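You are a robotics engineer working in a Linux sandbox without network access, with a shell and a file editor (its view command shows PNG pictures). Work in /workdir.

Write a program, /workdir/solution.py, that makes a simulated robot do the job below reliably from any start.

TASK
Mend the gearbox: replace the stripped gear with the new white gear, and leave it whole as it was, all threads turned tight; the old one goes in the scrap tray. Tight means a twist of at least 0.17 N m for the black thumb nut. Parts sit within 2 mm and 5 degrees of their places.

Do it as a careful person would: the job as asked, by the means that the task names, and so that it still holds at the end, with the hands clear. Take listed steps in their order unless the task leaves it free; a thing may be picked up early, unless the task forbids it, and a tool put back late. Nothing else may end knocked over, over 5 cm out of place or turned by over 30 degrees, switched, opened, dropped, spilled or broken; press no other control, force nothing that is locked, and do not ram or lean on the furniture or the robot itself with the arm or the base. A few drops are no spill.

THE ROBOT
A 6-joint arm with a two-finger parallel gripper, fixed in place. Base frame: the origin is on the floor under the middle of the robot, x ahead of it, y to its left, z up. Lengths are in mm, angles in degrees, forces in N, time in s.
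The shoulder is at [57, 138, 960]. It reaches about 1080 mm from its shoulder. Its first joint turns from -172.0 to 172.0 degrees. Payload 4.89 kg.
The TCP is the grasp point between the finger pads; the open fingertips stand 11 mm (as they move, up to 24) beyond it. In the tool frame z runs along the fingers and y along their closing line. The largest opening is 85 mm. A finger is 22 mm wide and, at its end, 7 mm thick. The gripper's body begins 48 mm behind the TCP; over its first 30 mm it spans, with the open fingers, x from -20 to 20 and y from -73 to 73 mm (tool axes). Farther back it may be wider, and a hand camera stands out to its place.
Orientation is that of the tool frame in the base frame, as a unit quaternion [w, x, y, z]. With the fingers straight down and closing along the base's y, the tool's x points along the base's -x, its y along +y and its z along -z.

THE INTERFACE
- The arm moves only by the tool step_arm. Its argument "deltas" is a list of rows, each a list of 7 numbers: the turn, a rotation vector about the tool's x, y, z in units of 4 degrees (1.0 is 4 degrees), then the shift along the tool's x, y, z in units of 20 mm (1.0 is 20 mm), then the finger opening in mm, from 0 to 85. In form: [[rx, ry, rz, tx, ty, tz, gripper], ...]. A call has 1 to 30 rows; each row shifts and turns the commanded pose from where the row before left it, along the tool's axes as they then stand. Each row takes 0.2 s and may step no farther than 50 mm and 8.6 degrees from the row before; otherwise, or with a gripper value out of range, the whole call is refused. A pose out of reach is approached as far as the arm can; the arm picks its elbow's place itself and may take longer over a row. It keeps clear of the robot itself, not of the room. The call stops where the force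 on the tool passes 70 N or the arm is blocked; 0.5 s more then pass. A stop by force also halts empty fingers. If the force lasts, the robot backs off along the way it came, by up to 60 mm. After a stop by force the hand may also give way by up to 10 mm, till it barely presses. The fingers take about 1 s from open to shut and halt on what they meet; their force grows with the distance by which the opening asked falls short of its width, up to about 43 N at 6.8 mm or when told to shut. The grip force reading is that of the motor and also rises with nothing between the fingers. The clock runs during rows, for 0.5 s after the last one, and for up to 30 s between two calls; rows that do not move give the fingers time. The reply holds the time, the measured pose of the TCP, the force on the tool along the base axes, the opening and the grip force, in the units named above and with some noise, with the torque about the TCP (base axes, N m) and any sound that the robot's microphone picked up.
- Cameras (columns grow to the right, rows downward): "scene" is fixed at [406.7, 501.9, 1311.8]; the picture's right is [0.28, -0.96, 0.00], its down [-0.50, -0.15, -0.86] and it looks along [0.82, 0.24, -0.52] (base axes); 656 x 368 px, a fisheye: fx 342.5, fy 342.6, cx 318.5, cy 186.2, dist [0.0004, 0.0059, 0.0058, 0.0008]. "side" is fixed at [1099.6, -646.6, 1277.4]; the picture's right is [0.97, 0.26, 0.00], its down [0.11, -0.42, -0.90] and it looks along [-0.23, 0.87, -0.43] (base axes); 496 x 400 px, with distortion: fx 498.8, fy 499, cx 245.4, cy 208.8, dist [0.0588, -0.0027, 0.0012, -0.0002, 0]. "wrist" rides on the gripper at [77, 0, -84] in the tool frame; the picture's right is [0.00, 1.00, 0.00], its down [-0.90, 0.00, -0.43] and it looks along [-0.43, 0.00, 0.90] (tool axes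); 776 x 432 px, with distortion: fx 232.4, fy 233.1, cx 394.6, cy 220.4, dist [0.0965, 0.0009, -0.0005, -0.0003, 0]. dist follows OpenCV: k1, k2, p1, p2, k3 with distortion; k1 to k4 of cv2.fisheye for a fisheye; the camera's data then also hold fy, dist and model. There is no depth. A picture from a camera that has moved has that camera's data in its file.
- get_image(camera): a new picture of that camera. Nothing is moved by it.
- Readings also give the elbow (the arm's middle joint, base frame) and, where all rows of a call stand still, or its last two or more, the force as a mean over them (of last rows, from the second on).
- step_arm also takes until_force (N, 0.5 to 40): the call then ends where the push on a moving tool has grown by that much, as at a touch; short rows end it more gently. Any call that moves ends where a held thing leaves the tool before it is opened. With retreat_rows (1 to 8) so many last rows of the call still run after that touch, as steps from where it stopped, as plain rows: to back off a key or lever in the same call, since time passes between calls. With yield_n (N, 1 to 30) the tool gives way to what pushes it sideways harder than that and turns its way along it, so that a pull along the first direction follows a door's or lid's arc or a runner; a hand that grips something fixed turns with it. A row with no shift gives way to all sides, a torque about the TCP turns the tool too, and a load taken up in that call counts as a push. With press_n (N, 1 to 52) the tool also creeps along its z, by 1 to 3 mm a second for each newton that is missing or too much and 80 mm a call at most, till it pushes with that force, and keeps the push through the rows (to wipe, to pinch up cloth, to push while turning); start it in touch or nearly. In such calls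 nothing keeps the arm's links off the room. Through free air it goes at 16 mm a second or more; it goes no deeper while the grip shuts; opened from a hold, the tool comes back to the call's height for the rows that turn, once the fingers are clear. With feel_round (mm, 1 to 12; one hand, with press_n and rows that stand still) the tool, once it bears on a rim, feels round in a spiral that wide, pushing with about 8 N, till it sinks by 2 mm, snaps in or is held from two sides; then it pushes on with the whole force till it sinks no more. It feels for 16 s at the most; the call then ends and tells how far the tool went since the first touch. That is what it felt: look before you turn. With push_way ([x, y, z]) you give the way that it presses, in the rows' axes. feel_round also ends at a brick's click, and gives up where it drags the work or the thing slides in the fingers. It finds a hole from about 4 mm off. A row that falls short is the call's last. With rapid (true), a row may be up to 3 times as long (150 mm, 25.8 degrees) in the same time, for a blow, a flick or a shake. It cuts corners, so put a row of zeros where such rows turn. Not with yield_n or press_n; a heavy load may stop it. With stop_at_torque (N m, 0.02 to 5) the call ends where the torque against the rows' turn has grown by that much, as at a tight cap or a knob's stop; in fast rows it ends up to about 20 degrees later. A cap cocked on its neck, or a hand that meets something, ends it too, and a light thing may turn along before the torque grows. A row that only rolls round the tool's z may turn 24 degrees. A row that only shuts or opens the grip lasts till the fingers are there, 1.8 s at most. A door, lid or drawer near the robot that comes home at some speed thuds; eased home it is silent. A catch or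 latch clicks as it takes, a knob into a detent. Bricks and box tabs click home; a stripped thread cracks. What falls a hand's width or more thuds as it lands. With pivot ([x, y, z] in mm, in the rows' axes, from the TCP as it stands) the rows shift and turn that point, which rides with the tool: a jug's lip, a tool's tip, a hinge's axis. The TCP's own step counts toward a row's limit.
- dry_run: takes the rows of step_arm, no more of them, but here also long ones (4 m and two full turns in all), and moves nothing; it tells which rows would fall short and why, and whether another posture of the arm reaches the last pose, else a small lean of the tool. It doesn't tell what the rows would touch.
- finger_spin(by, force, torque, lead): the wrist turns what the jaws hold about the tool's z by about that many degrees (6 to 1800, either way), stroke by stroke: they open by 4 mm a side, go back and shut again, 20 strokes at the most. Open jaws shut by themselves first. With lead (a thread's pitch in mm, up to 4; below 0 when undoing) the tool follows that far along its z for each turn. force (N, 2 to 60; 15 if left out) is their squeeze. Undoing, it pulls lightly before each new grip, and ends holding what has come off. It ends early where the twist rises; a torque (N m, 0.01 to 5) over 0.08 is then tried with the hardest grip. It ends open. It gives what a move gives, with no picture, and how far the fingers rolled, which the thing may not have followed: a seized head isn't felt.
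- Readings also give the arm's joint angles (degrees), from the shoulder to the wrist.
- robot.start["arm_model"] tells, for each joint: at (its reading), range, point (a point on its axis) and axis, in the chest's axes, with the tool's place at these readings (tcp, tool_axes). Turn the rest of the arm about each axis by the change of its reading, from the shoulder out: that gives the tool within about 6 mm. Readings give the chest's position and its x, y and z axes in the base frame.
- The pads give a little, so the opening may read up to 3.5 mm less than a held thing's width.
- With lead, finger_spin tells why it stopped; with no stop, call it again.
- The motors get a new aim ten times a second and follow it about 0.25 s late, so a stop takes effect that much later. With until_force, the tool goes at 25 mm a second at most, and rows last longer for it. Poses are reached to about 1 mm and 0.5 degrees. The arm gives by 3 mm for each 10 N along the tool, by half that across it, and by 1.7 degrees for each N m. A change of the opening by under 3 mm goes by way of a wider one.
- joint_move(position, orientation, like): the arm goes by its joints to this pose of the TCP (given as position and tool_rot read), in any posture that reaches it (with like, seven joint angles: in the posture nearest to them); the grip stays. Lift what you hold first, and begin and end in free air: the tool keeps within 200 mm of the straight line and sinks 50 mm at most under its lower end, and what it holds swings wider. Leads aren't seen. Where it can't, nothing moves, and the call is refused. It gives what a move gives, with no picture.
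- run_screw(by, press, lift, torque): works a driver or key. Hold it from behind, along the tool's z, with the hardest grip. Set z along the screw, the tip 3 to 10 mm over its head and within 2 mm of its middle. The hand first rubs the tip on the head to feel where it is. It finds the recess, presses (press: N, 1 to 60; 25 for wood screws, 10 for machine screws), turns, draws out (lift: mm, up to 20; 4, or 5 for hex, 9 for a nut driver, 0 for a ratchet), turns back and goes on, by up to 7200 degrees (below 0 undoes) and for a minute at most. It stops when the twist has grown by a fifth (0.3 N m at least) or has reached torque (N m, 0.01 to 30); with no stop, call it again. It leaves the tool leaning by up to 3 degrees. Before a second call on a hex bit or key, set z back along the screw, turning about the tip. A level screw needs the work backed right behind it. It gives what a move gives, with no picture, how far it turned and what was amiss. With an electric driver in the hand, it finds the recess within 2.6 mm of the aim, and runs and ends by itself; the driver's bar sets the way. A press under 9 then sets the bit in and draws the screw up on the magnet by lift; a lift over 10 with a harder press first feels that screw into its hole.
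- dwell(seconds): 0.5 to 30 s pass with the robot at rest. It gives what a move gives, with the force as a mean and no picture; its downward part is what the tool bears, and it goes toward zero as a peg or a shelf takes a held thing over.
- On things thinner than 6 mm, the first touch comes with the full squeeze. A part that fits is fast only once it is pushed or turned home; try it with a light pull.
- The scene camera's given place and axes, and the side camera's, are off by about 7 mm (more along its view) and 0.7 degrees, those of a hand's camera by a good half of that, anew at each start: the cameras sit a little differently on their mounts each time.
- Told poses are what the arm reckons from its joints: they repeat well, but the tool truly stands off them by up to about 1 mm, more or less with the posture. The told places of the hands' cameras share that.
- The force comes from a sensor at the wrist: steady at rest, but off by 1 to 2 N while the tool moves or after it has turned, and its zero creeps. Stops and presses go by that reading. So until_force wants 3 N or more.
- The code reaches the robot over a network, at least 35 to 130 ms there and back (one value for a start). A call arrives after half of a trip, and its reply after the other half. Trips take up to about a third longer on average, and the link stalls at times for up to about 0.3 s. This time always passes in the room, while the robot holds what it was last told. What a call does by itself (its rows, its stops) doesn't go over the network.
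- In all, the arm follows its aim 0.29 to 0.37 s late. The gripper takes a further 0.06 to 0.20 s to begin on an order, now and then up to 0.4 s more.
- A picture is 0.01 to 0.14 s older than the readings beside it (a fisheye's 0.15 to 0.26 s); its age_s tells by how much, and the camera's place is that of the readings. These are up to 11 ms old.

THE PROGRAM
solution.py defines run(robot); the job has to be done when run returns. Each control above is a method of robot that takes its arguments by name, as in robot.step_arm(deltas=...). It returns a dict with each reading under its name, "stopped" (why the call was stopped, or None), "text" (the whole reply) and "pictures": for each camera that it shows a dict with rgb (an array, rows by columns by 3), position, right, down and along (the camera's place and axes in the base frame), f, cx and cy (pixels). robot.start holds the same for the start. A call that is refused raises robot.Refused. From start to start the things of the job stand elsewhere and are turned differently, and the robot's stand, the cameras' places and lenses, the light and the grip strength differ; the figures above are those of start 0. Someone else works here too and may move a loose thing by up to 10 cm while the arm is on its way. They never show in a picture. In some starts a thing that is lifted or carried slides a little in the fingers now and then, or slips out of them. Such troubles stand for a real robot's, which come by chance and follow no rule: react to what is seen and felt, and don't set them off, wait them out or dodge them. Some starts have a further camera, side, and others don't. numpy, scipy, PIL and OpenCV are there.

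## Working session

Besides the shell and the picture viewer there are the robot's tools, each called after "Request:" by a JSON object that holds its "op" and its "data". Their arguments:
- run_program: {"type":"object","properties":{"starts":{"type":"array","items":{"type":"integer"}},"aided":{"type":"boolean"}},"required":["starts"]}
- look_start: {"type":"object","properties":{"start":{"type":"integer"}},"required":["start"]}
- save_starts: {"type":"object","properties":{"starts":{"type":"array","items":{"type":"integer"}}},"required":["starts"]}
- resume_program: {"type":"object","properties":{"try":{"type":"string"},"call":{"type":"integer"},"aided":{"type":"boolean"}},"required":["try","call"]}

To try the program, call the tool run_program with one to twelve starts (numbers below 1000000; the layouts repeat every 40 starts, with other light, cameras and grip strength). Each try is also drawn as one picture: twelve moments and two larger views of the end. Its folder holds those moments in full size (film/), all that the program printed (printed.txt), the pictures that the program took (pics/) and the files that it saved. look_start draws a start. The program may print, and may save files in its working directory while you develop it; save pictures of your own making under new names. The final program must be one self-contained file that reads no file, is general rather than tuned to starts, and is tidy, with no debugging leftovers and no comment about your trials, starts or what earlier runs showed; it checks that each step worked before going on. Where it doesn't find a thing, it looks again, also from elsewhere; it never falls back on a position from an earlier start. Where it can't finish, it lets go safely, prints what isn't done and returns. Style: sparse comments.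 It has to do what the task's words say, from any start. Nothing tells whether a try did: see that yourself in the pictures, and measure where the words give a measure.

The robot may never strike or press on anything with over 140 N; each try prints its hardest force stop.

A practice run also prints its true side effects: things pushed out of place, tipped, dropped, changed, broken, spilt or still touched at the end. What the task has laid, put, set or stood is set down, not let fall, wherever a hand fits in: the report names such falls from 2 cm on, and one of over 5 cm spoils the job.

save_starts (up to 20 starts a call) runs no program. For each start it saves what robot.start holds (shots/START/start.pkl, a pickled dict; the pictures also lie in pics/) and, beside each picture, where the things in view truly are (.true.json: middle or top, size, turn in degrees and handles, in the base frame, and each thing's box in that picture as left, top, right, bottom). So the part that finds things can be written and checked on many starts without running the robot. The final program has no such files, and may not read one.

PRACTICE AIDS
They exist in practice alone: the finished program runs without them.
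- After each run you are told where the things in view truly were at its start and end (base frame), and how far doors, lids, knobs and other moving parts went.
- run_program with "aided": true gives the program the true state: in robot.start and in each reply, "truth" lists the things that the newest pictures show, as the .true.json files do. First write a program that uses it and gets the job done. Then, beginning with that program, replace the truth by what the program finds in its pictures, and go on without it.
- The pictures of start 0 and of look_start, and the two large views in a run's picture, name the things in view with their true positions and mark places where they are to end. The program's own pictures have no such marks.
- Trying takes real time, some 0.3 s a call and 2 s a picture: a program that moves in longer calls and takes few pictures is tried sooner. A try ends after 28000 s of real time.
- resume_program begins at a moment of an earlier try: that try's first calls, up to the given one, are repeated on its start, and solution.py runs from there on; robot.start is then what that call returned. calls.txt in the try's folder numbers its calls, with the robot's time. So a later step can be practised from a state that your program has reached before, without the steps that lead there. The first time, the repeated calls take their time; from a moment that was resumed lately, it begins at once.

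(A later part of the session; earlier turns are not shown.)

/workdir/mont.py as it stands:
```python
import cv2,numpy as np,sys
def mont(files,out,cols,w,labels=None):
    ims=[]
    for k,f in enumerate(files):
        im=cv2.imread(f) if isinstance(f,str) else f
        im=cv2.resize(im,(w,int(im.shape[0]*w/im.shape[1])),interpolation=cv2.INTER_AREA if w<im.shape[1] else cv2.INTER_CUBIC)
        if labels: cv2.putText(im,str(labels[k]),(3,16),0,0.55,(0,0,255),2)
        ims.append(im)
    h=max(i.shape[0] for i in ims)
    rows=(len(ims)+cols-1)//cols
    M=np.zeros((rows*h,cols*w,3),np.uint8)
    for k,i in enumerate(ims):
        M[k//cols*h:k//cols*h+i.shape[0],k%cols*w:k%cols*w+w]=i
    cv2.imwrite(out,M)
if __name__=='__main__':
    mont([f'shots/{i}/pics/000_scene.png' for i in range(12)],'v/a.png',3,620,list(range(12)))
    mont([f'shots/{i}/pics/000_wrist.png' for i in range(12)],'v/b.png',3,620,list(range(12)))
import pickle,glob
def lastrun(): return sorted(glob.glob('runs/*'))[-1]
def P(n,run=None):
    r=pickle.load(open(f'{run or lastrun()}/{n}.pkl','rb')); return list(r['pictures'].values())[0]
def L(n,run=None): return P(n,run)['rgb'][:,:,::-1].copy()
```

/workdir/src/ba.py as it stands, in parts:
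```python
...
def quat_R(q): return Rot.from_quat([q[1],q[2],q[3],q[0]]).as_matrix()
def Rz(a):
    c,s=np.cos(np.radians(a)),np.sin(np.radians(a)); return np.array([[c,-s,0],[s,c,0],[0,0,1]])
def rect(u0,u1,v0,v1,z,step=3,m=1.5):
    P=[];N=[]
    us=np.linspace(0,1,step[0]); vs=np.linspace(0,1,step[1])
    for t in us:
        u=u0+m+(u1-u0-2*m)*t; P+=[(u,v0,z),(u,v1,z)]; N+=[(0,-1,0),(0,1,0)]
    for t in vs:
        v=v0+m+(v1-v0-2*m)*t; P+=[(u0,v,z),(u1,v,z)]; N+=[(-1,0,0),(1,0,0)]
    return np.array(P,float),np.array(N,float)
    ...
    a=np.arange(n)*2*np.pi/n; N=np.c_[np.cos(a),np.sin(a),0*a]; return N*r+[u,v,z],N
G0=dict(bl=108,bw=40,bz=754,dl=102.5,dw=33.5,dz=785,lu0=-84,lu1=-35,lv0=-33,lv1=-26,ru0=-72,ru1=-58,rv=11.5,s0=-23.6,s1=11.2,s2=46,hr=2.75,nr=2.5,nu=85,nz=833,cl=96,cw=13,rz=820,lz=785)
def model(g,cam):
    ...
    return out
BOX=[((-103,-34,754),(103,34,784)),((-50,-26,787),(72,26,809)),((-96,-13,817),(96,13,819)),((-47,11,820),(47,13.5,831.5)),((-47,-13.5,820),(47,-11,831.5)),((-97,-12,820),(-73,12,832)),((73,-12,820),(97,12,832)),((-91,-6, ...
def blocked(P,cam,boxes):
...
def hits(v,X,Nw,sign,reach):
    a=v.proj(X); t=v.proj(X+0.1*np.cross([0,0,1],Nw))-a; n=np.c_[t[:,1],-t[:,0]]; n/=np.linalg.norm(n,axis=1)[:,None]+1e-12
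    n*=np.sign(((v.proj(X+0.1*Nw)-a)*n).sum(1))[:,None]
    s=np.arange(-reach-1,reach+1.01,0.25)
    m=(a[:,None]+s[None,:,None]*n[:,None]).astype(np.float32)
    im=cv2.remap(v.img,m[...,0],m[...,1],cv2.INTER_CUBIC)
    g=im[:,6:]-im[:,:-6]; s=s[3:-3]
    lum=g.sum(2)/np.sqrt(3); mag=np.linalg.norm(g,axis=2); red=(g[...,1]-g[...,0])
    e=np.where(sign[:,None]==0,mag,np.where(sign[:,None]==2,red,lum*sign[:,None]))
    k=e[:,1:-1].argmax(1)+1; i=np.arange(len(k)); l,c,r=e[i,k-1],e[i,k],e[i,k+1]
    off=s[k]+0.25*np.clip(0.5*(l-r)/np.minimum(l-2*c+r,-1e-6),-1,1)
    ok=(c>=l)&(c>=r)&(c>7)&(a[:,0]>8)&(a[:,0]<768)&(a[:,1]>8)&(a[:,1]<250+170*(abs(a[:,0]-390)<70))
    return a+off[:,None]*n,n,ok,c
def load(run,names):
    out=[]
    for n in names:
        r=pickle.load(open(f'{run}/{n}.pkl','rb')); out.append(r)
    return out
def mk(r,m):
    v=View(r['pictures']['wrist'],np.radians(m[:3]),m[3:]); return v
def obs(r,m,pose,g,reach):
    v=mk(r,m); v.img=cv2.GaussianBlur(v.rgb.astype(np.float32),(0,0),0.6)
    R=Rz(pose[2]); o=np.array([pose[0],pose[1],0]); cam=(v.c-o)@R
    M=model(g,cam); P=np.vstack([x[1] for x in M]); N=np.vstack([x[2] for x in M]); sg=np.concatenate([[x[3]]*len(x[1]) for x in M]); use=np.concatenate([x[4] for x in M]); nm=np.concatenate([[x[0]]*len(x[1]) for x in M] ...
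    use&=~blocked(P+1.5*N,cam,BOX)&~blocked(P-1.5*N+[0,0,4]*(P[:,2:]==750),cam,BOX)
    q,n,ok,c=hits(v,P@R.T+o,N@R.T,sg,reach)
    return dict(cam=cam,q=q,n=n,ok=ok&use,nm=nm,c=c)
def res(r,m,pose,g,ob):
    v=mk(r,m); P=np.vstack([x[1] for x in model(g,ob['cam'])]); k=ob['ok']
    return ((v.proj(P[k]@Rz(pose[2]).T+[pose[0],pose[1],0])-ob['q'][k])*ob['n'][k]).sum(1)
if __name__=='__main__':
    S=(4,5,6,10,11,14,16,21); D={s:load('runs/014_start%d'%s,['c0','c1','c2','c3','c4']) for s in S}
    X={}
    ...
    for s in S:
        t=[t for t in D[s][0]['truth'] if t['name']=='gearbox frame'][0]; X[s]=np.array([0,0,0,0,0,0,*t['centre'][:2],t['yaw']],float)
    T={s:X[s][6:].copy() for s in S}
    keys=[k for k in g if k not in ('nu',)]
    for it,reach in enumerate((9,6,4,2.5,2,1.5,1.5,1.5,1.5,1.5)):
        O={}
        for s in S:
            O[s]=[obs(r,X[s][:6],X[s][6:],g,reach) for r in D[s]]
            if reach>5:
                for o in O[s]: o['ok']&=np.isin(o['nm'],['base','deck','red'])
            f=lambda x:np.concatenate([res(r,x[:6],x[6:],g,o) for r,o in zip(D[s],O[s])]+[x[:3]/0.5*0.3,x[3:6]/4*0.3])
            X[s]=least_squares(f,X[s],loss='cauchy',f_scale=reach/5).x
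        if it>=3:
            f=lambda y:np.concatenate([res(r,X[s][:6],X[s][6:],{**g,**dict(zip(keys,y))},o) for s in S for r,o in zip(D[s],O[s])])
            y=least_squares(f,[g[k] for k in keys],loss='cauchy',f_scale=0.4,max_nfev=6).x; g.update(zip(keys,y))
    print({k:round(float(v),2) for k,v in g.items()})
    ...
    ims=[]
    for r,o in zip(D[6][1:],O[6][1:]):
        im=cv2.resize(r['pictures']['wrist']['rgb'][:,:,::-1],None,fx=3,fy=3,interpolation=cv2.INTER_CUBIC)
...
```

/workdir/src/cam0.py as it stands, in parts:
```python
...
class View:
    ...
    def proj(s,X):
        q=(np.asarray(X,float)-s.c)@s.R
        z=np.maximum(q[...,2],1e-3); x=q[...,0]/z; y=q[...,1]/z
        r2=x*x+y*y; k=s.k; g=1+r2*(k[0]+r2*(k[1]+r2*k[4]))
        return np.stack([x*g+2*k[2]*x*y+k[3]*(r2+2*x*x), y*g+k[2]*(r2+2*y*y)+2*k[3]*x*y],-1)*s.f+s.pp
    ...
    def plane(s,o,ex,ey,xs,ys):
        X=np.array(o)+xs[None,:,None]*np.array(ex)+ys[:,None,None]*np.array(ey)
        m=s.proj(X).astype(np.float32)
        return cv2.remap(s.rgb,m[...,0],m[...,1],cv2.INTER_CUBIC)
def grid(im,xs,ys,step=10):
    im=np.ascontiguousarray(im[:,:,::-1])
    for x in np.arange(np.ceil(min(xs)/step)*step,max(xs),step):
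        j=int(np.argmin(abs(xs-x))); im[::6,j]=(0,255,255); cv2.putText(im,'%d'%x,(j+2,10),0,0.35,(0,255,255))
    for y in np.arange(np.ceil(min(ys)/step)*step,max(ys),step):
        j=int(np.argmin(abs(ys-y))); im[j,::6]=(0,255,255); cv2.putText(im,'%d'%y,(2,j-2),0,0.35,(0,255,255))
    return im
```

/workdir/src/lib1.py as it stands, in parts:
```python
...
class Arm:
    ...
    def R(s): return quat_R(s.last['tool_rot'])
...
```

View /workdir/v/a.png

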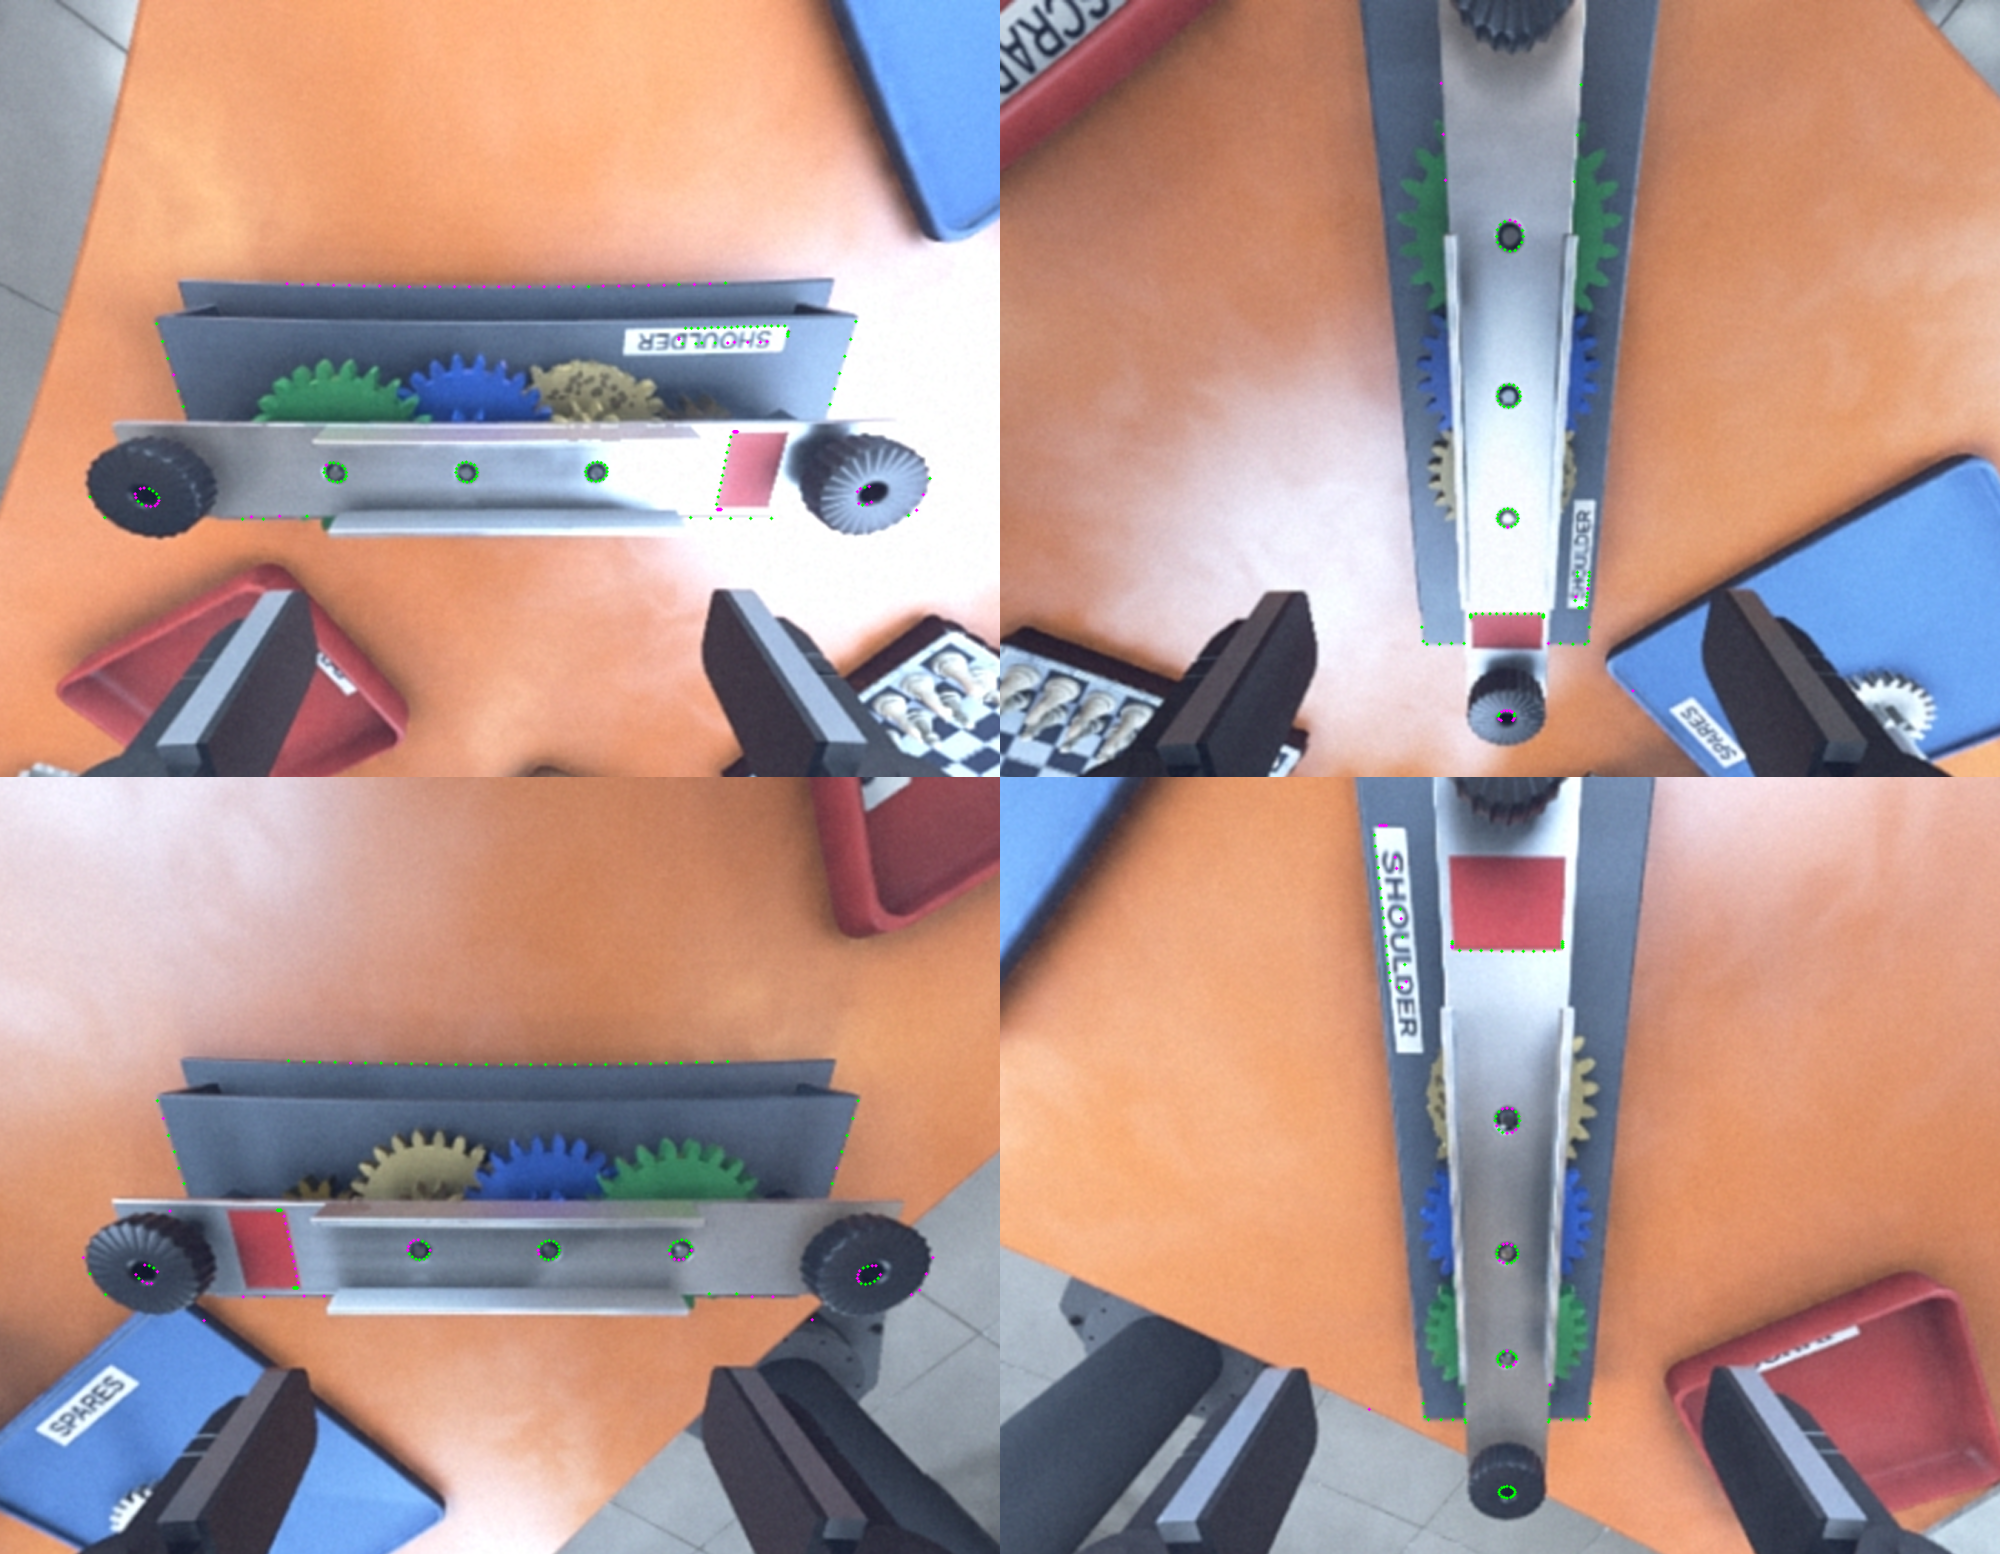

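```bash
cd /workdir && cat > /tmp/o.py <<'E'
import sys; sys.path.insert(0,'/workdir')
from src.ba import *
from src.cam0 import grid
from mont import mont
X,g=pickle.load(open('v/ba.pkl','rb'))
s=5;x=X[s];R=Rz(x[8]);ims=[]
for n,z,xs,ys in (('c1',785,(-112,0),(-45,0)),('c4',785,(-112,0),(-45,0)),('c1',820,(-112,0),(-22,23)),('c1',820,(0,112),(-22,23)),('c1',833,(-112,0),(-22,23)),('c3',833,(-112,0),(-22,23)),('nA',833,(-112,0),(-22,23)),('c2',833,(-112,0),(-22,23))):
    v=mk(load('runs/014_start%d'%s,[n])[0],x[:6]); a=np.arange(*xs,0.115); b=np.arange(*ys,0.115)
    ims.append(grid(v.plane([x[6],x[7],z],R[:,0],R[:,1],a,b),a,b,5))
mont(ims,'v/a.png',2,974)
E
python /tmp/o.py
```

```text
(no output)
```

View /workdir/v/a.png

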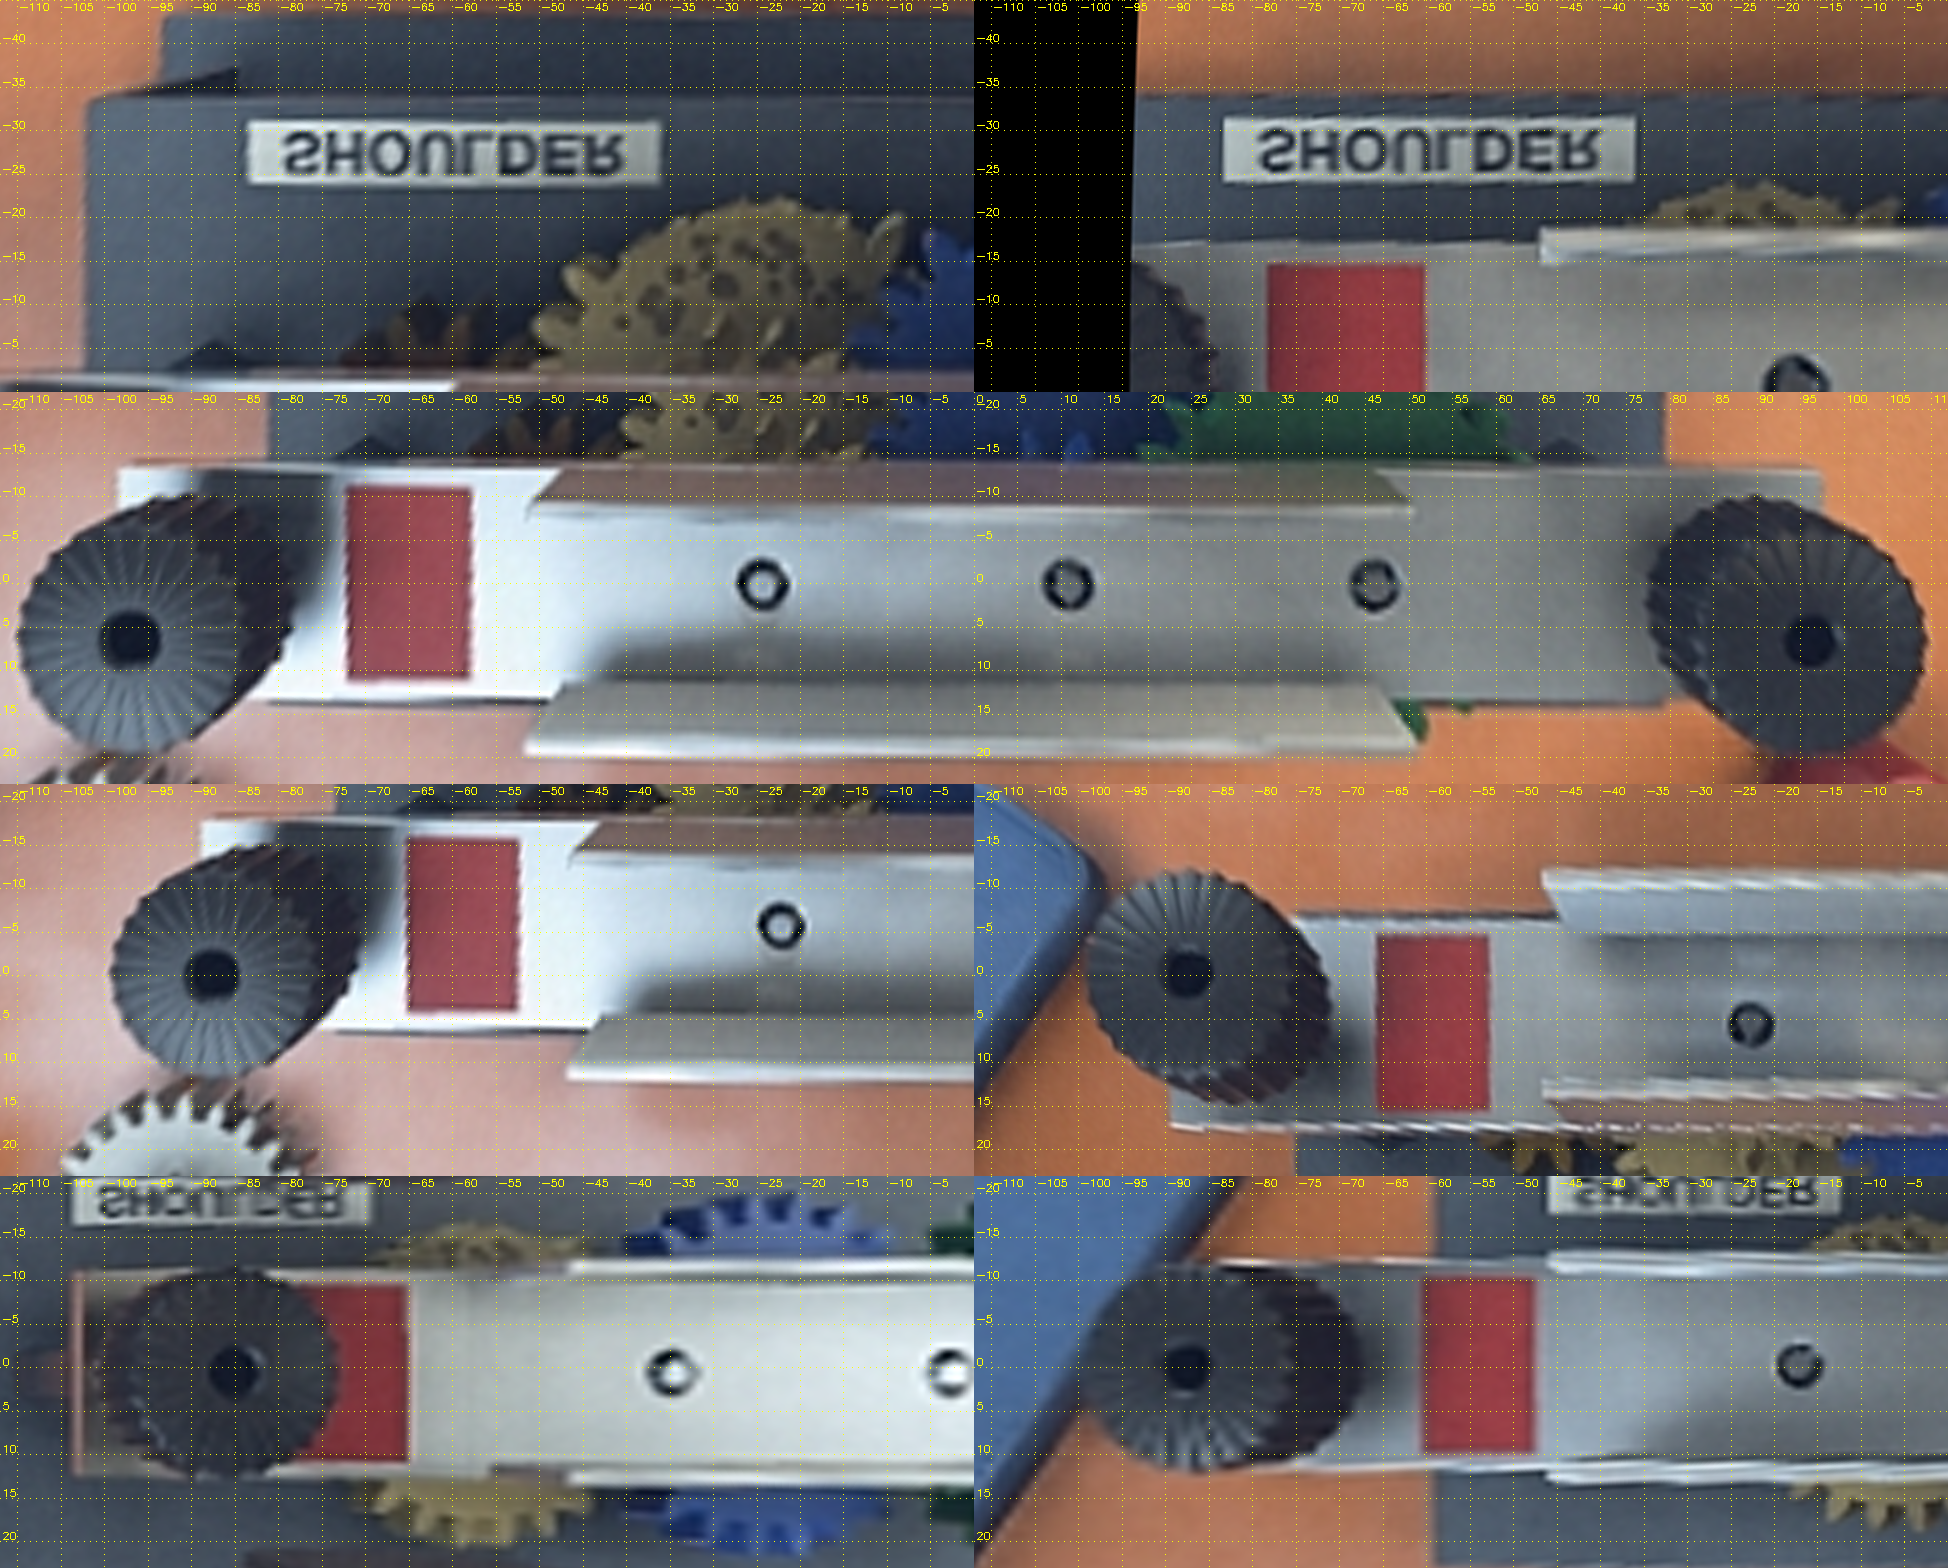

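```bash
cd /workdir && python - <<'E'
import re
s=open('src/ba.py').read()
s=s.replace("lu0=-84,lu1=-35,lv0=-33,lv1=-26,ru0=-72,ru1=-58,rv=11.5","lu0=-83,lu1=-35.5,lv0=-31.2,lv1=-24,ru0=-71,ru1=-57,rv=11").replace("hr=2.75,nr=2.5","hr=2.85,nr=3").replace("dl=102.5,dw=33.5","dl=102,dw=34")
s=s.replace("for s in S for r,o in zip(D[s],O[s])])\n            y=","for s in S for r,o in zip(D[s],O[s])]+[0.3*(y-[G0[k] for k in keys])])\n            y=")
s=s.replace("['c0','c1','c2','c3','c4']","['c0','c1','c2','c3','c4','nA','nB']")
s=s.replace("((-97,-12,820),(-73,12,832)),((73,-12,820),(97,12,832))","((-97,-11,825),(-73,11,831)),((73,-11,825),(97,11,831))")
s=s.replace("(9,6,4,2.5,2,1.5,1.5,1.5,1.5,1.5)","(9,6,4,3,3,3,2.5,2,2,1.5,1.5,1.5)").replace("D[6][1:],O[6][1:]","D[5][1:5],O[5][1:5]").replace("X[6][","X[5][")
s=s.replace("(a[:,1]<250+170*(abs(a[:,0]-390)<70))","(a[:,1]<245+170*(abs(a[:,0]-390)<70)*(v.op>80))").replace("np.radians(m[:3]),m[3:]); return v","np.radians(m[:3]),m[3:]); v.op=r['reading']['opening']; return v")
open('src/ba.py','w').write(s)
E
time python src/ba.py; python /tmp/o.py
```

```text
{'bl': 105.74, 'bw': 39.4, 'bz': 759.95, 'dl': 99.61, 'dw': 32.81, 'dz': 786.6, 'lu0': -81.36, 'lu1': -34.97, 'lv0': -30.88, 'lv1': -23.39, 'ru0': -70.46, 'ru1': -56.37, 'rv': 11.08, 's0': -23.55, 's1': 11.06, 's2': 45.68, 'hr': 2.85, 'nr': 2.57, 'nu': 85.0, 'nz': 833.25, 'cl': 96.58, 'cw': 13.16, 'rz': 820.53, 'lz': 786.82}
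4 [-0.05  0.08 -0.3  -1.24  2.87  0.86] [ 1.26 -0.14 -0.13] 966 base 0.41 cover 0.14 deck 0.13 label 0.20 nut 0.36 red 0.22 s0 0.17 s1 0.16 s2 0.14
5 [-0.22 -0.12 -0.3   1.16 -0.4   0.67] [ 0.02 -1.23 -0.08] 962 base 0.39 cover 0.26 deck 0.22 label 0.19 nut 0.40 red 0.21 s0 0.15 s1 0.18 s2 0.24
6 [-0.62  0.14  0.13 -0.62 -1.01  3.3 ] [-1.36 -0.15 -0.09] 949 base 0.48 cover 0.28 deck 0.30 label 0.18 nut 0.39 red 0.30 s0 0.26 s1 0.28 s2 0.35
10 [-0.39  0.31  0.09 -2.88  1.09  1.91] [-0.02  0.93 -0.34] 954 base 0.31 cover 0.19 deck 0.20 label 0.18 nut 0.31 red 0.18 s0 0.13 s1 0.22 s2 0.21
11 [-0.61 -0.46 -0.29  1.69  4.1  -3.82] [ 0.38 -0.68  0.23] 990 base 0.46 cover 0.27 deck 0.27 label 0.16 nut 0.47 red 0.28 s0 0.23 s1 0.27 s2 0.32
14 [-0.6  -0.05 -0.13 -1.3  -1.21 -1.67] [-0.57  1.28 -0.21] 951 base 0.42 cover 0.19 deck 0.23 label 0.18 nut 0.33 red 0.18 s0 0.22 s1 0.19 s2 0.22
16 [-0.24  0.09  0.09 -3.98 -0.96 -1.95] [0.02 0.82 0.44] 956 base 0.52 cover 0.29 deck 0.21 label 0.19 nut 0.31 red 0.20 s0 0.26 s1 0.21 s2 0.18
21 [-0.02 -0.23 -0.16 -0.2  -0.94  0.58] [-1.39 -0.5   0.36] 935 base 0.54 cover 0.27 deck 0.36 label 0.22 nut 0.44 red 0.23 s0 0.31 s1 0.22 s2 0.26
real	1m15.956s
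user	1m18.042s
sys	0m1.702s
```

```bash
cd /workdir && python - <<'E'
s=open('src/ba.py').read()
s=s.replace("np.radians(m[:3]),m[3:]); v.op","np.radians(m[:3]),m[3:6]); v.f=v.f*(1+m[6]/100+np.array([1,-1])*m[7]/100); v.pp=v.pp+m[8:10]; v.k=v.k+[m[10]/100,m[11]/100,0,0,0]; v.op")
s=s.replace("[0,0,0,0,0,0,*t","[*[0]*12,*t").replace("[6:]","[12:]").replace("X[s][:6]","X[s][:12]").replace("x[:6]","x[:12]").replace("X[5][:6]","X[5][:12]").replace("x[3:6]/4*0.3]","x[3:6]/4*0.3,x[6:12]*0.3]")
s=s.replace("(9,6,4,3,3,3,2.5,2,2,1.5,1.5,1.5)","(9,6,4,3,3,2,2,1.5,1.5)").replace("('nu',)","('nu','bl','bw','bz','cl')")
open('src/ba.py','w').write(s)
E
time python src/ba.py; python -c "
from mont import *
for s in (4,5,6,10,11,14,16,21):
    p=P('c1','runs/014_start%d'%s); print({k:v for k,v in p.items() if k not in ('rgb','right','down','along','position')})
print(p['right'],p['position'])
"
```

```text
{'bl': 108.0, 'bw': 40.0, 'bz': 754.0, 'dl': 100.41, 'dw': 33.12, 'dz': 785.97, 'lu0': -81.9, 'lu1': -35.27, 'lv0': -31.04, 'lv1': -23.52, 'ru0': -70.67, 'ru1': -56.56, 'rv': 11.12, 's0': -23.64, 's1': 11.09, 's2': 45.81, 'hr': 2.86, 'nr': 2.56, 'nu': 85.0, 'nz': 833.23, 'cl': 96.0, 'cw': 13.19, 'rz': 820.41, 'lz': 786.55}
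4 [ 0.3  -0.05 -0.26 -1.43  2.85  2.32 -1.27 -0.05 -0.86 -1.47  0.15 -0.12] [ 1.26 -0.12 -0.13] 958 base 0.35 cover 0.19 deck 0.10 label 0.23 nut 0.39 red 0.20 s0 0.16 s1 0.22 s2 0.17
5 [ 0.23 -0.12 -0.28  1.09 -0.33  1.19 -0.6  -0.08 -0.15 -1.8   0.45 -0.19] [ 0.01 -1.2  -0.1 ] 940 base 0.34 cover 0.27 deck 0.19 label 0.19 nut 0.33 red 0.18 s0 0.16 s1 0.18 s2 0.25
6 [-0.24  0.07  0.16 -0.81 -1.2   5.1  -1.59 -0.06 -0.64 -1.87  0.64 -1.04] [-1.37 -0.1  -0.12] 927 base 0.42 cover 0.20 deck 0.30 label 0.17 nut 0.39 red 0.32 s0 0.27 s1 0.29 s2 0.34
10 [-0.09  0.18  0.1  -3.    0.96  3.44 -1.22 -0.08 -0.75 -1.4  -0.53  0.26] [-0.03  0.93 -0.33] 936 base 0.29 cover 0.14 deck 0.17 label 0.20 nut 0.35 red 0.15 s0 0.16 s1 0.21 s2 0.22
11 [ 0.07 -0.45 -0.27  1.61  4.13 -3.06 -0.68 -0.09 -0.07 -2.83  0.48  0.71] [ 0.35 -0.64  0.24] 984 base 0.39 cover 0.36 deck 0.42 label 0.14 nut 0.36 red 0.23 s0 0.23 s1 0.28 s2 0.32
14 [-0.22 -0.19 -0.07 -1.52 -1.16 -0.81 -0.78 -0.07 -0.93 -1.48  0.01  0.17] [-0.56  1.3  -0.25] 946 base 0.35 cover 0.20 deck 0.23 label 0.15 nut 0.36 red 0.19 s0 0.22 s1 0.24 s2 0.23
16 [ 0.23 -0.06  0.13 -4.23 -1.02 -0.33 -1.32 -0.02 -1.03 -2.07  0.02  0.16] [0.   0.86 0.43] 936 base 0.59 cover 0.30 deck 0.20 label 0.18 nut 0.32 red 0.20 s0 0.29 s1 0.30 s2 0.22
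21 [ 0.28 -0.31 -0.17 -0.22 -0.94  2.89 -1.67  0.14 -0.36 -1.21 -2.43  3.46] [-1.4  -0.5   0.38] 925 base 0.45 cover 0.19 deck 0.27 label 0.28 nut 0.42 red 0.20 s0 0.34 s1 0.23 s2 0.26
{'f': 232.4, 'cx': 394.6, 'cy': 220.4, 'fy': 233.1, 'dist': array([ 0.0965,  0.0009, -0.0005, -0.0003,  0.    ]), 'model': 'radial', 'age_s': 0.04}
{'f': 232.4, 'cx': 394.6, 'cy': 220.4, 'fy': 233.1, 'dist': array([ 0.0965,  0.0009, -0.0005, -0.0003,  0.    ]), 'model': 'radial', 'age_s': 0.099}
{'f': 232.4, 'cx': 394.6, 'cy': 220.4, 'fy': 233.1, 'dist': array([ 0.0965,  0.0009, -0.0005, -0.0003,  0.    ]), 'model': 'radial', 'age_s': 0.028}
{'f': 232.4, 'cx': 394.6, 'cy': 220.4, 'fy': 233.1, 'dist': array([ 0.0965,  0.0009, -0.0005, -0.0003,  0.    ]), 'model': 'radial', 'age_s': 0.018}
{'f': 232.4, 'cx': 394.6, 'cy': 220.4, 'fy': 233.1, 'dist': array([ 0.0965,  0.0009, -0.0005, -0.0003,  0.    ]), 'model': 'radial', 'age_s': 0.043}
{'f': 232.4, 'cx': 394.6, 'cy': 220.4, 'fy': 233.1, 'dist': array([ 0.0965,  0.0009, -0.0005, -0.0003,  0.    ]), 'model': 'radial', 'age_s': 0.029}
{'f': 232.4, 'cx': 394.6, 'cy': 220.4, 'fy': 233.1, 'dist': array([ 0.0965,  0.0009, -0.0005, -0.0003,  0.    ]), 'model': 'radial', 'age_s': 0.048}
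{'f': 232.4, 'cx': 394.6, 'cy': 220.4, 'fy': 233.1, 'dist': array([ 0.0965,  0.0009, -0.0005, -0.0003,  0.    ]), 'model': 'radial', 'age_s': 0.037}
[-0.487   0.8734  0.003 ] [643.8 573.9 949.1]
real	1m4.756s
user	1m29.071s
sys	0m1.352s
```

```bash
cd /workdir && cat > src/ba2.py <<'E'
import sys; sys.path.insert(0,'/workdir')
from src.ba import *
X,g=pickle.load(open('v/ba.pkl','rb'))
S=list(X); names=['c0','c1','c2','c3','c4','nA','nB']; D={s:load('runs/014_start%d'%s,names) for s in S}
keys=[k for k in g if k not in ('nu','bz','cl')]; nk=len(keys)
PV=float(sys.argv[1]); PI=float(sys.argv[2])
x=np.r_[np.zeros(6),[g[k] for k in keys],np.concatenate([np.r_[X[s][:6],X[s][12:]] for s in S]),np.zeros(len(S)*7*3)]
x[:6]=np.mean([X[s][6:12] for s in S],0)
x0=np.r_[np.zeros(6),[G0[k] for k in keys],np.concatenate([np.r_[np.zeros(6),X[s][12:]] for s in S]),np.zeros(len(S)*7*3)]
w0=np.r_[np.ones(6)*PI,np.ones(nk)*0.3,np.tile([.6,.6,.6,.07,.07,.07,0,0,0],len(S)),np.ones(len(S)*21)*PV]
def un(y): return np.r_[y[6+nk:12+nk],y[:6]],y[12+nk:15+nk]+y[15+nk:],{**g,**dict(zip(keys,y[6:6+nk]))}
for reach in (3,3,2,2,1.5,1.5,1.5,1.5):
    H=np.diag(w0**2); b=w0**2*(x-x0); E=[];NM=[];Q=[];NN=[]
    for i,s in enumerate(S):
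        for j,r in enumerate(D[s]):
            idx=np.r_[np.arange(6+nk),6+nk+9*i+np.arange(9),6+nk+9*len(S)+(7*i+j)*3+np.arange(3)]
            y=x[idx]; o=obs(r,*un(y),reach); f=lambda y:res(r,*un(y),o); e=f(y)
            J=np.array([(f(y+1e-3*d)-e)/1e-3 for d in np.eye(len(y))]).T; w=1/(1+(e/(reach/4))**2)
            H[np.ix_(idx,idx)]+=J.T@(J*w[:,None]); b[idx]+=J.T@(w*e); E.append(e); NM.append(o['nm'][o['ok']]); Q.append(o['q'][o['ok']]); NN.append(o['n'][o['ok']])
    x=x-np.linalg.solve(H,b)
np.set_printoptions(suppress=True,linewidth=200)
print('intr',x[:6].round(2)); print({k:round(float(v),2) for k,v in zip(keys,x[6:6+nk])})
print(x[6+nk:6+nk+72].reshape(8,9).round(2)); print(x[6+nk+72:].reshape(8,7,3)[:,:,2].round(2), x[6+nk+72:].reshape(8,7,3).std((0,1)))
e=np.concatenate(E); nm=np.concatenate(NM); print(' '.join('%s %.2f'%(k,np.median(abs(e[nm==k]))) for k in np.unique(nm)))
pickle.dump((x,keys,e,nm,np.vstack(Q),np.vstack(NN)),open('v/ba2.pkl','wb'))
E
time python src/ba2.py 1 0.1
```

```text
intr [-0.22  0.09 -0.45 -0.16  1.38 -0.94]
{'bl': 108.01, 'bw': 39.9, 'dl': 99.86, 'dw': 32.89, 'dz': 785.35, 'lu0': -81.44, 'lu1': -35.03, 'lv0': -30.92, 'lv1': -23.44, 'ru0': -70.1, 'ru1': -56.07, 'rv': 11.05, 's0': -23.3, 's1': 11.18, 's2': 45.64, 'hr': 2.85, 'nr': 2.55, 'nz': 832.55, 'cw': 13.08, 'rz': 820.23, 'lz': 785.8}
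[[   0.38   -0.     -0.17   -1.34    3.75    1.48  671.2   455.85  -26.24]
 [   0.23   -0.14   -0.21    0.87    0.55    1.37  739.93  359.78  -66.18]
 [  -0.19    0.12    0.11   -0.86   -0.2     3.8   686.61  399.   -101.05]
 [   0.1     0.16    0.17   -2.77    2.22    2.51  716.83  414.89   -5.41]
 [  -0.16   -0.44   -0.04    1.23    5.1    -3.02  749.19  361.38  -30.94]
 [  -0.1    -0.21    0.01   -1.19   -0.06   -1.02  750.36  505.28  -39.34]
 [   0.24   -0.08    0.13   -3.78    0.14   -1.29  702.95  479.83  -43.61]
 [   0.29   -0.36   -0.12   -0.14   -0.39    1.15  692.53  601.55  -60.62]]
[[-0.04 -0.04 -0.03  0.   -0.    0.11 -0.  ]
 [-0.04  0.01  0.06  0.15  0.01 -0.27  0.08]
 [ 0.14  0.15  0.01 -0.13  0.   -0.08 -0.08]
 [ 0.   -0.08  0.01 -0.11 -0.02  0.15  0.05]
 [ 0.02 -0.03  0.01 -0.15 -0.06  0.26 -0.04]
 [-0.05 -0.05 -0.04 -0.05 -0.03  0.26 -0.04]
 [ 0.12 -0.08 -0.06 -0.07 -0.05  0.15 -0.01]
 [ 0.09 -0.02 -0.05 -0.09 -0.07  0.14 -0.01]] [0.16126516 0.18791146 0.09557495]
base 0.44 cover 0.21 deck 0.23 label 0.17 nut 0.24 red 0.20 s0 0.18 s1 0.16 s2 0.18
real	0m16.945s
user	0m14.992s
sys	0m1.239s
```

```bash
cd /workdir && python - <<'E'
s=open('src/ba.py').read()
s=s.replace("R=Rz(pose[2]); o","R=RR(pose); o").replace("Rz(pose[2]).T","RR(pose).T").replace("def rect(","def RR(p): return cv2.Rodrigues(np.radians([p[3],p[4],0.]))[0]@Rz(p[2])\ndef rect(")
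open('src/ba.py','w').write(s)
E
cat > src/ba2.py <<'E'
import sys; sys.path.insert(0,'/workdir')
from src.ba import *
X,g=pickle.load(open('v/ba.pkl','rb'))
g.update(dl=100,dw=33,dz=785,lu0=-81.4,lu1=-35,lv0=-30.9,lv1=-23.4,ru0=-70,ru1=-56,rv=11,s0=-23.3,s1=11.2,s2=45.7,nr=2.55,nz=832.7,rz=820.2,lz=785.3)
S=list(X); names=['c0','c1','c2','c3','c4','nA','nB']; D={s:load('runs/014_start%d'%s,names) for s in S}
keys=[k for k in g if k not in ('nu','bz','cl')]; nk=len(keys)
PV=float(sys.argv[1]); PI=np.array(eval(sys.argv[2]))
x=np.r_[np.zeros(6),[g[k] for k in keys],np.concatenate([np.r_[X[s][:6],X[s][12:],0,0] for s in S]),np.zeros(len(S)*7*5)]
x[:6]=np.mean([X[s][6:12] for s in S],0)
x0=np.r_[np.zeros(6),[g[k] for k in keys],np.concatenate([np.r_[np.zeros(6),X[s][12:],0,0] for s in S]),np.zeros(len(S)*7*5)]
w0=np.r_[np.ones(6)*PI,np.ones(nk)*0.3,np.tile([.6,.6,.6,.07,.07,.07,0,0,0,.1,.1],len(S)),np.tile([1,1,1,100,100],len(S)*7)*PV]
def un(y): return np.r_[y[6+nk:12+nk],y[:6]],y[12+nk:17+nk]+y[17+nk:],{**g,**dict(zip(keys,y[6:6+nk]))}
def un2(y):
    m,p,gg=un(y); p=p.copy(); p[:2]-=(RR(p)@[0,0,820])[:2]; return m,p,gg
for reach in (3,3,2,2,1.5,1.5,1.5,1.5):
    H=np.diag(w0**2); b=w0**2*(x-x0); E=[];NM=[];Q=[];NN=[];V=[]
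    for i,s in enumerate(S):
        for j,r in enumerate(D[s]):
            idx=np.r_[np.arange(6+nk),6+nk+11*i+np.arange(11),6+nk+11*len(S)+(7*i+j)*5+np.arange(5)]
            y=x[idx]; o=obs(r,*un2(y),reach); f=lambda y:res(r,*un2(y),o); e=f(y)
            J=np.array([(f(y+1e-3*d)-e)/1e-3 for d in np.eye(len(y))]).T; w=1/(1+(e/(reach/4))**2)
            H[np.ix_(idx,idx)]+=J.T@(J*w[:,None]); b[idx]+=J.T@(w*e); E.append(e); NM.append(o['nm'][o['ok']]); Q.append(o['q'][o['ok']]); NN.append(o['n'][o['ok']]); V.append(e*0+j)
    x=x-np.linalg.solve(H,b)
np.set_printoptions(suppress=True,linewidth=200)
print('intr',x[:6].round(2)); print({k:round(float(v),2) for k,v in zip(keys,x[6:6+nk])})
A=x[6+nk:6+nk+88].reshape(8,11); ax=[]
for a,s in zip(A,S):
    r=D[s][1]; v=mk(r,np.r_[a[:6],x[:6]]); ax.append(v.proj(np.array(r['reading']['position'])+quat_R(r['reading']['tool_rot'])@[0,0,15]))
print(np.c_[A,ax].round(2)); print(x[6+nk+88:].reshape(8,7,5).std((0,1)).round(2),x[6+nk+88:].reshape(8,7,5)[:,:,2].mean(0).round(2))
e=np.concatenate(E); nm=np.concatenate(NM); V=np.concatenate(V); print(' '.join('%s %.2f'%(k,np.median(abs(e[nm==k]))) for k in np.unique(nm)))
print([np.median(e[(nm=='base')&(V==j)]).round(2) for j in range(7)])
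E
python src/ba2.py 1 0.1; python src/ba2.py 100 "[1e3,1e3,.1,.1,1e3,1e3]";python src/ba2.py 1 "1e3"
```

```text
intr [-0.35  0.13 -0.22  0.12  1.24 -1.04]
{'bl': 108.12, 'bw': 39.8, 'dl': 99.84, 'dw': 32.87, 'dz': 785.35, 'lu0': -81.45, 'lu1': -34.93, 'lv0': -30.85, 'lv1': -23.35, 'ru0': -69.94, 'ru1': -55.89, 'rv': 11.05, 's0': -23.13, 's1': 11.35, 's2': 45.77, 'hr': 2.85, 'nr': 2.56, 'nz': 832.6, 'cw': 13.06, 'rz': 820.36, 'lz': 785.64}
[[   0.4     0.     -0.18   -1.21    3.98    1.68  671.08  455.91  -26.26   -0.31    0.03  398.39  266.05]
 [   0.2    -0.15   -0.26    1.04    0.61    1.58  739.87  359.92  -66.14   -0.24    0.07  393.08  272.84]
 [  -0.31    0.18    0.06   -0.86   -0.37    4.02  686.6   399.2  -100.99   -0.32   -0.03  396.64  273.77]
 [   0.05    0.19    0.11   -2.68    2.26    2.71  716.68  414.89   -5.38   -0.14   -0.14  399.1   266.22]
 [  -0.18   -0.54   -0.09    1.68    5.19   -2.84  749.12  361.49  -30.96   -0.54    0.07  395.15  260.  ]
 [  -0.06   -0.18    0.01   -1.12    0.22   -0.84  750.26  505.37  -39.37   -0.34    0.16  395.63  270.11]
 [   0.25   -0.04    0.11   -3.76    0.35   -1.1   702.87  479.88  -43.61   -0.18    0.16  401.64  269.59]
 [   0.26   -0.31   -0.19   -0.1    -0.32    1.35  692.45  601.62  -60.57   -0.1     0.07  395.47  274.85]]
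[0.18 0.23 0.09 0.   0.  ] [ 0.02 -0.03 -0.02  0.   -0.03  0.08 -0.02]
base 0.40 cover 0.22 deck 0.20 label 0.17 nut 0.24 red 0.20 s0 0.18 s1 0.17 s2 0.17
[np.float64(0.02), np.float64(-0.09), np.float64(nan), np.float64(0.06), np.float64(nan), np.float64(0.09), np.float64(nan)]
intr [-0.   -0.   -0.5  -0.37 -0.   -0.  ]
{'bl': 106.66, 'bw': 39.23, 'dl': 99.38, 'dw': 32.73, 'dz': 786.22, 'lu0': -81.06, 'lu1': -34.76, 'lv0': -30.65, 'lv1': -23.19, 'ru0': -69.97, 'ru1': -55.92, 'rv': 11.04, 's0': -23.16, 's1': 11.25, 's2': 45.64, 'hr': 2.84, 'nr': 2.57, 'nz': 832.54, 'cw': 13.04, 'rz': 820.32, 'lz': 786.45}
[[   0.11    0.03   -0.27   -1.39    2.88    1.76  671.11  455.96  -26.15   -0.26    0.08  398.26  266.66]
 [  -0.11   -0.2    -0.25    1.04   -0.47    1.56  739.95  359.93  -66.11   -0.07    0.12  393.    273.34]
 [  -0.56    0.08    0.08   -0.74   -1.25    4.17  686.7   399.2  -101.     -0.32    0.05  396.55  274.23]
 [  -0.27    0.23    0.07   -2.93    1.04    2.8   716.73  414.94   -5.34   -0.12   -0.14  399.12  267.  ]
 [  -0.43   -0.58   -0.27    1.73    4.16   -2.82  749.21  361.51  -30.82   -0.5     0.11  394.8   260.55]
 [  -0.4    -0.12   -0.1    -1.41   -1.04   -0.78  750.28  505.4   -39.26   -0.28    0.17  395.54  270.8 ]
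 [  -0.08    0.      0.09   -4.01   -0.91   -1.05  702.91  479.91  -43.58   -0.14    0.13  401.68  270.29]
 [   0.02   -0.32   -0.11   -0.26   -1.21    1.47  692.52  601.67  -60.66   -0.08    0.05  395.6   275.33]]
[0. 0. 0. 0. 0.] [ 0. -0.  0. -0.  0. -0.  0.]
base 0.48 cover 0.23 deck 0.21 label 0.19 nut 0.26 red 0.21 s0 0.20 s1 0.19 s2 0.20
[np.float64(0.01), np.float64(-0.01), np.float64(nan), np.float64(0.11), np.float64(nan), np.float64(0.4), np.float64(nan)]
intr [-0.  0. -0. -0.  0. -0.]
{'bl': 106.89, 'bw': 39.35, 'dl': 99.69, 'dw': 32.85, 'dz': 785.65, 'lu0': -81.09, 'lu1': -34.74, 'lv0': -30.71, 'lv1': -23.26, 'ru0': -69.88, 'ru1': -55.83, 'rv': 11.04, 's0': -23.09, 's1': 11.31, 's2': 45.67, 'hr': 2.84, 'nr': 2.57, 'nz': 832.55, 'cw': 13.04, 'rz': 820.34, 'lz': 786.19}
[[   0.18   -0.     -0.18   -1.06    3.31    1.73  671.11  455.96  -26.25   -0.29    0.05  398.34  266.51]
 [  -0.02   -0.14   -0.28    1.17   -0.04    1.63  739.91  359.96  -66.13   -0.22    0.06  392.99  273.27]
 [  -0.52    0.23   -0.05   -0.8    -1.      4.08  686.63  399.21 -100.92   -0.3    -0.03  396.44  274.23]
 [  -0.18    0.25   -0.02   -2.62    1.52    2.77  716.69  414.91   -5.29   -0.13   -0.13  398.88  266.78]
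 [  -0.38   -0.5    -0.16    1.75    4.53   -2.79  749.14  361.51  -30.9    -0.54    0.08  395.02  260.48]
 [  -0.29   -0.19    0.04   -0.96   -0.47   -0.78  750.29  505.44  -39.39   -0.31    0.17  395.61  270.54]
 [   0.03    0.02   -0.01   -3.71   -0.34   -1.03  702.88  479.9   -43.52   -0.16    0.15  401.45  270.09]
 [   0.04   -0.27   -0.25   -0.03   -0.96    1.43  692.47  601.67  -60.53   -0.08    0.08  395.33  275.28]]
[0.11 0.14 0.11 0.   0.  ] [ 0.04 -0.01 -0.03  0.03 -0.01 -0.   -0.02]
base 0.44 cover 0.22 deck 0.20 label 0.18 nut 0.24 red 0.20 s0 0.18 s1 0.16 s2 0.17
[np.float64(0.02), np.float64(-0.05), np.float64(nan), np.float64(0.13), np.float64(nan), np.float64(0.15), np.float64(nan)]
numpy/_core/fromnumeric.py:3860: RuntimeWarning: Mean of empty slice.
  return _methods._mean(a, axis=axis, dtype=dtype,
numpy/_core/_methods.py:144: RuntimeWarning: invalid value encountered in scalar divide
  ret = ret.dtype.type(ret / rcount)
numpy/_core/fromnumeric.py:3860: RuntimeWarning: Mean of empty slice.
  return _methods._mean(a, axis=axis, dtype=dtype,
numpy/_core/_methods.py:144: RuntimeWarning: invalid value encountered in scalar divide
  ret = ret.dtype.type(ret / rcount)
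numpy/_core/fromnumeric.py:3860: RuntimeWarning: Mean of empty slice.
  return _methods._mean(a, axis=axis, dtype=dtype,
numpy/_core/_methods.py:144: RuntimeWarning: invalid value encountered in scalar divide
  ret = ret.dtype.type(ret / rcount)
```

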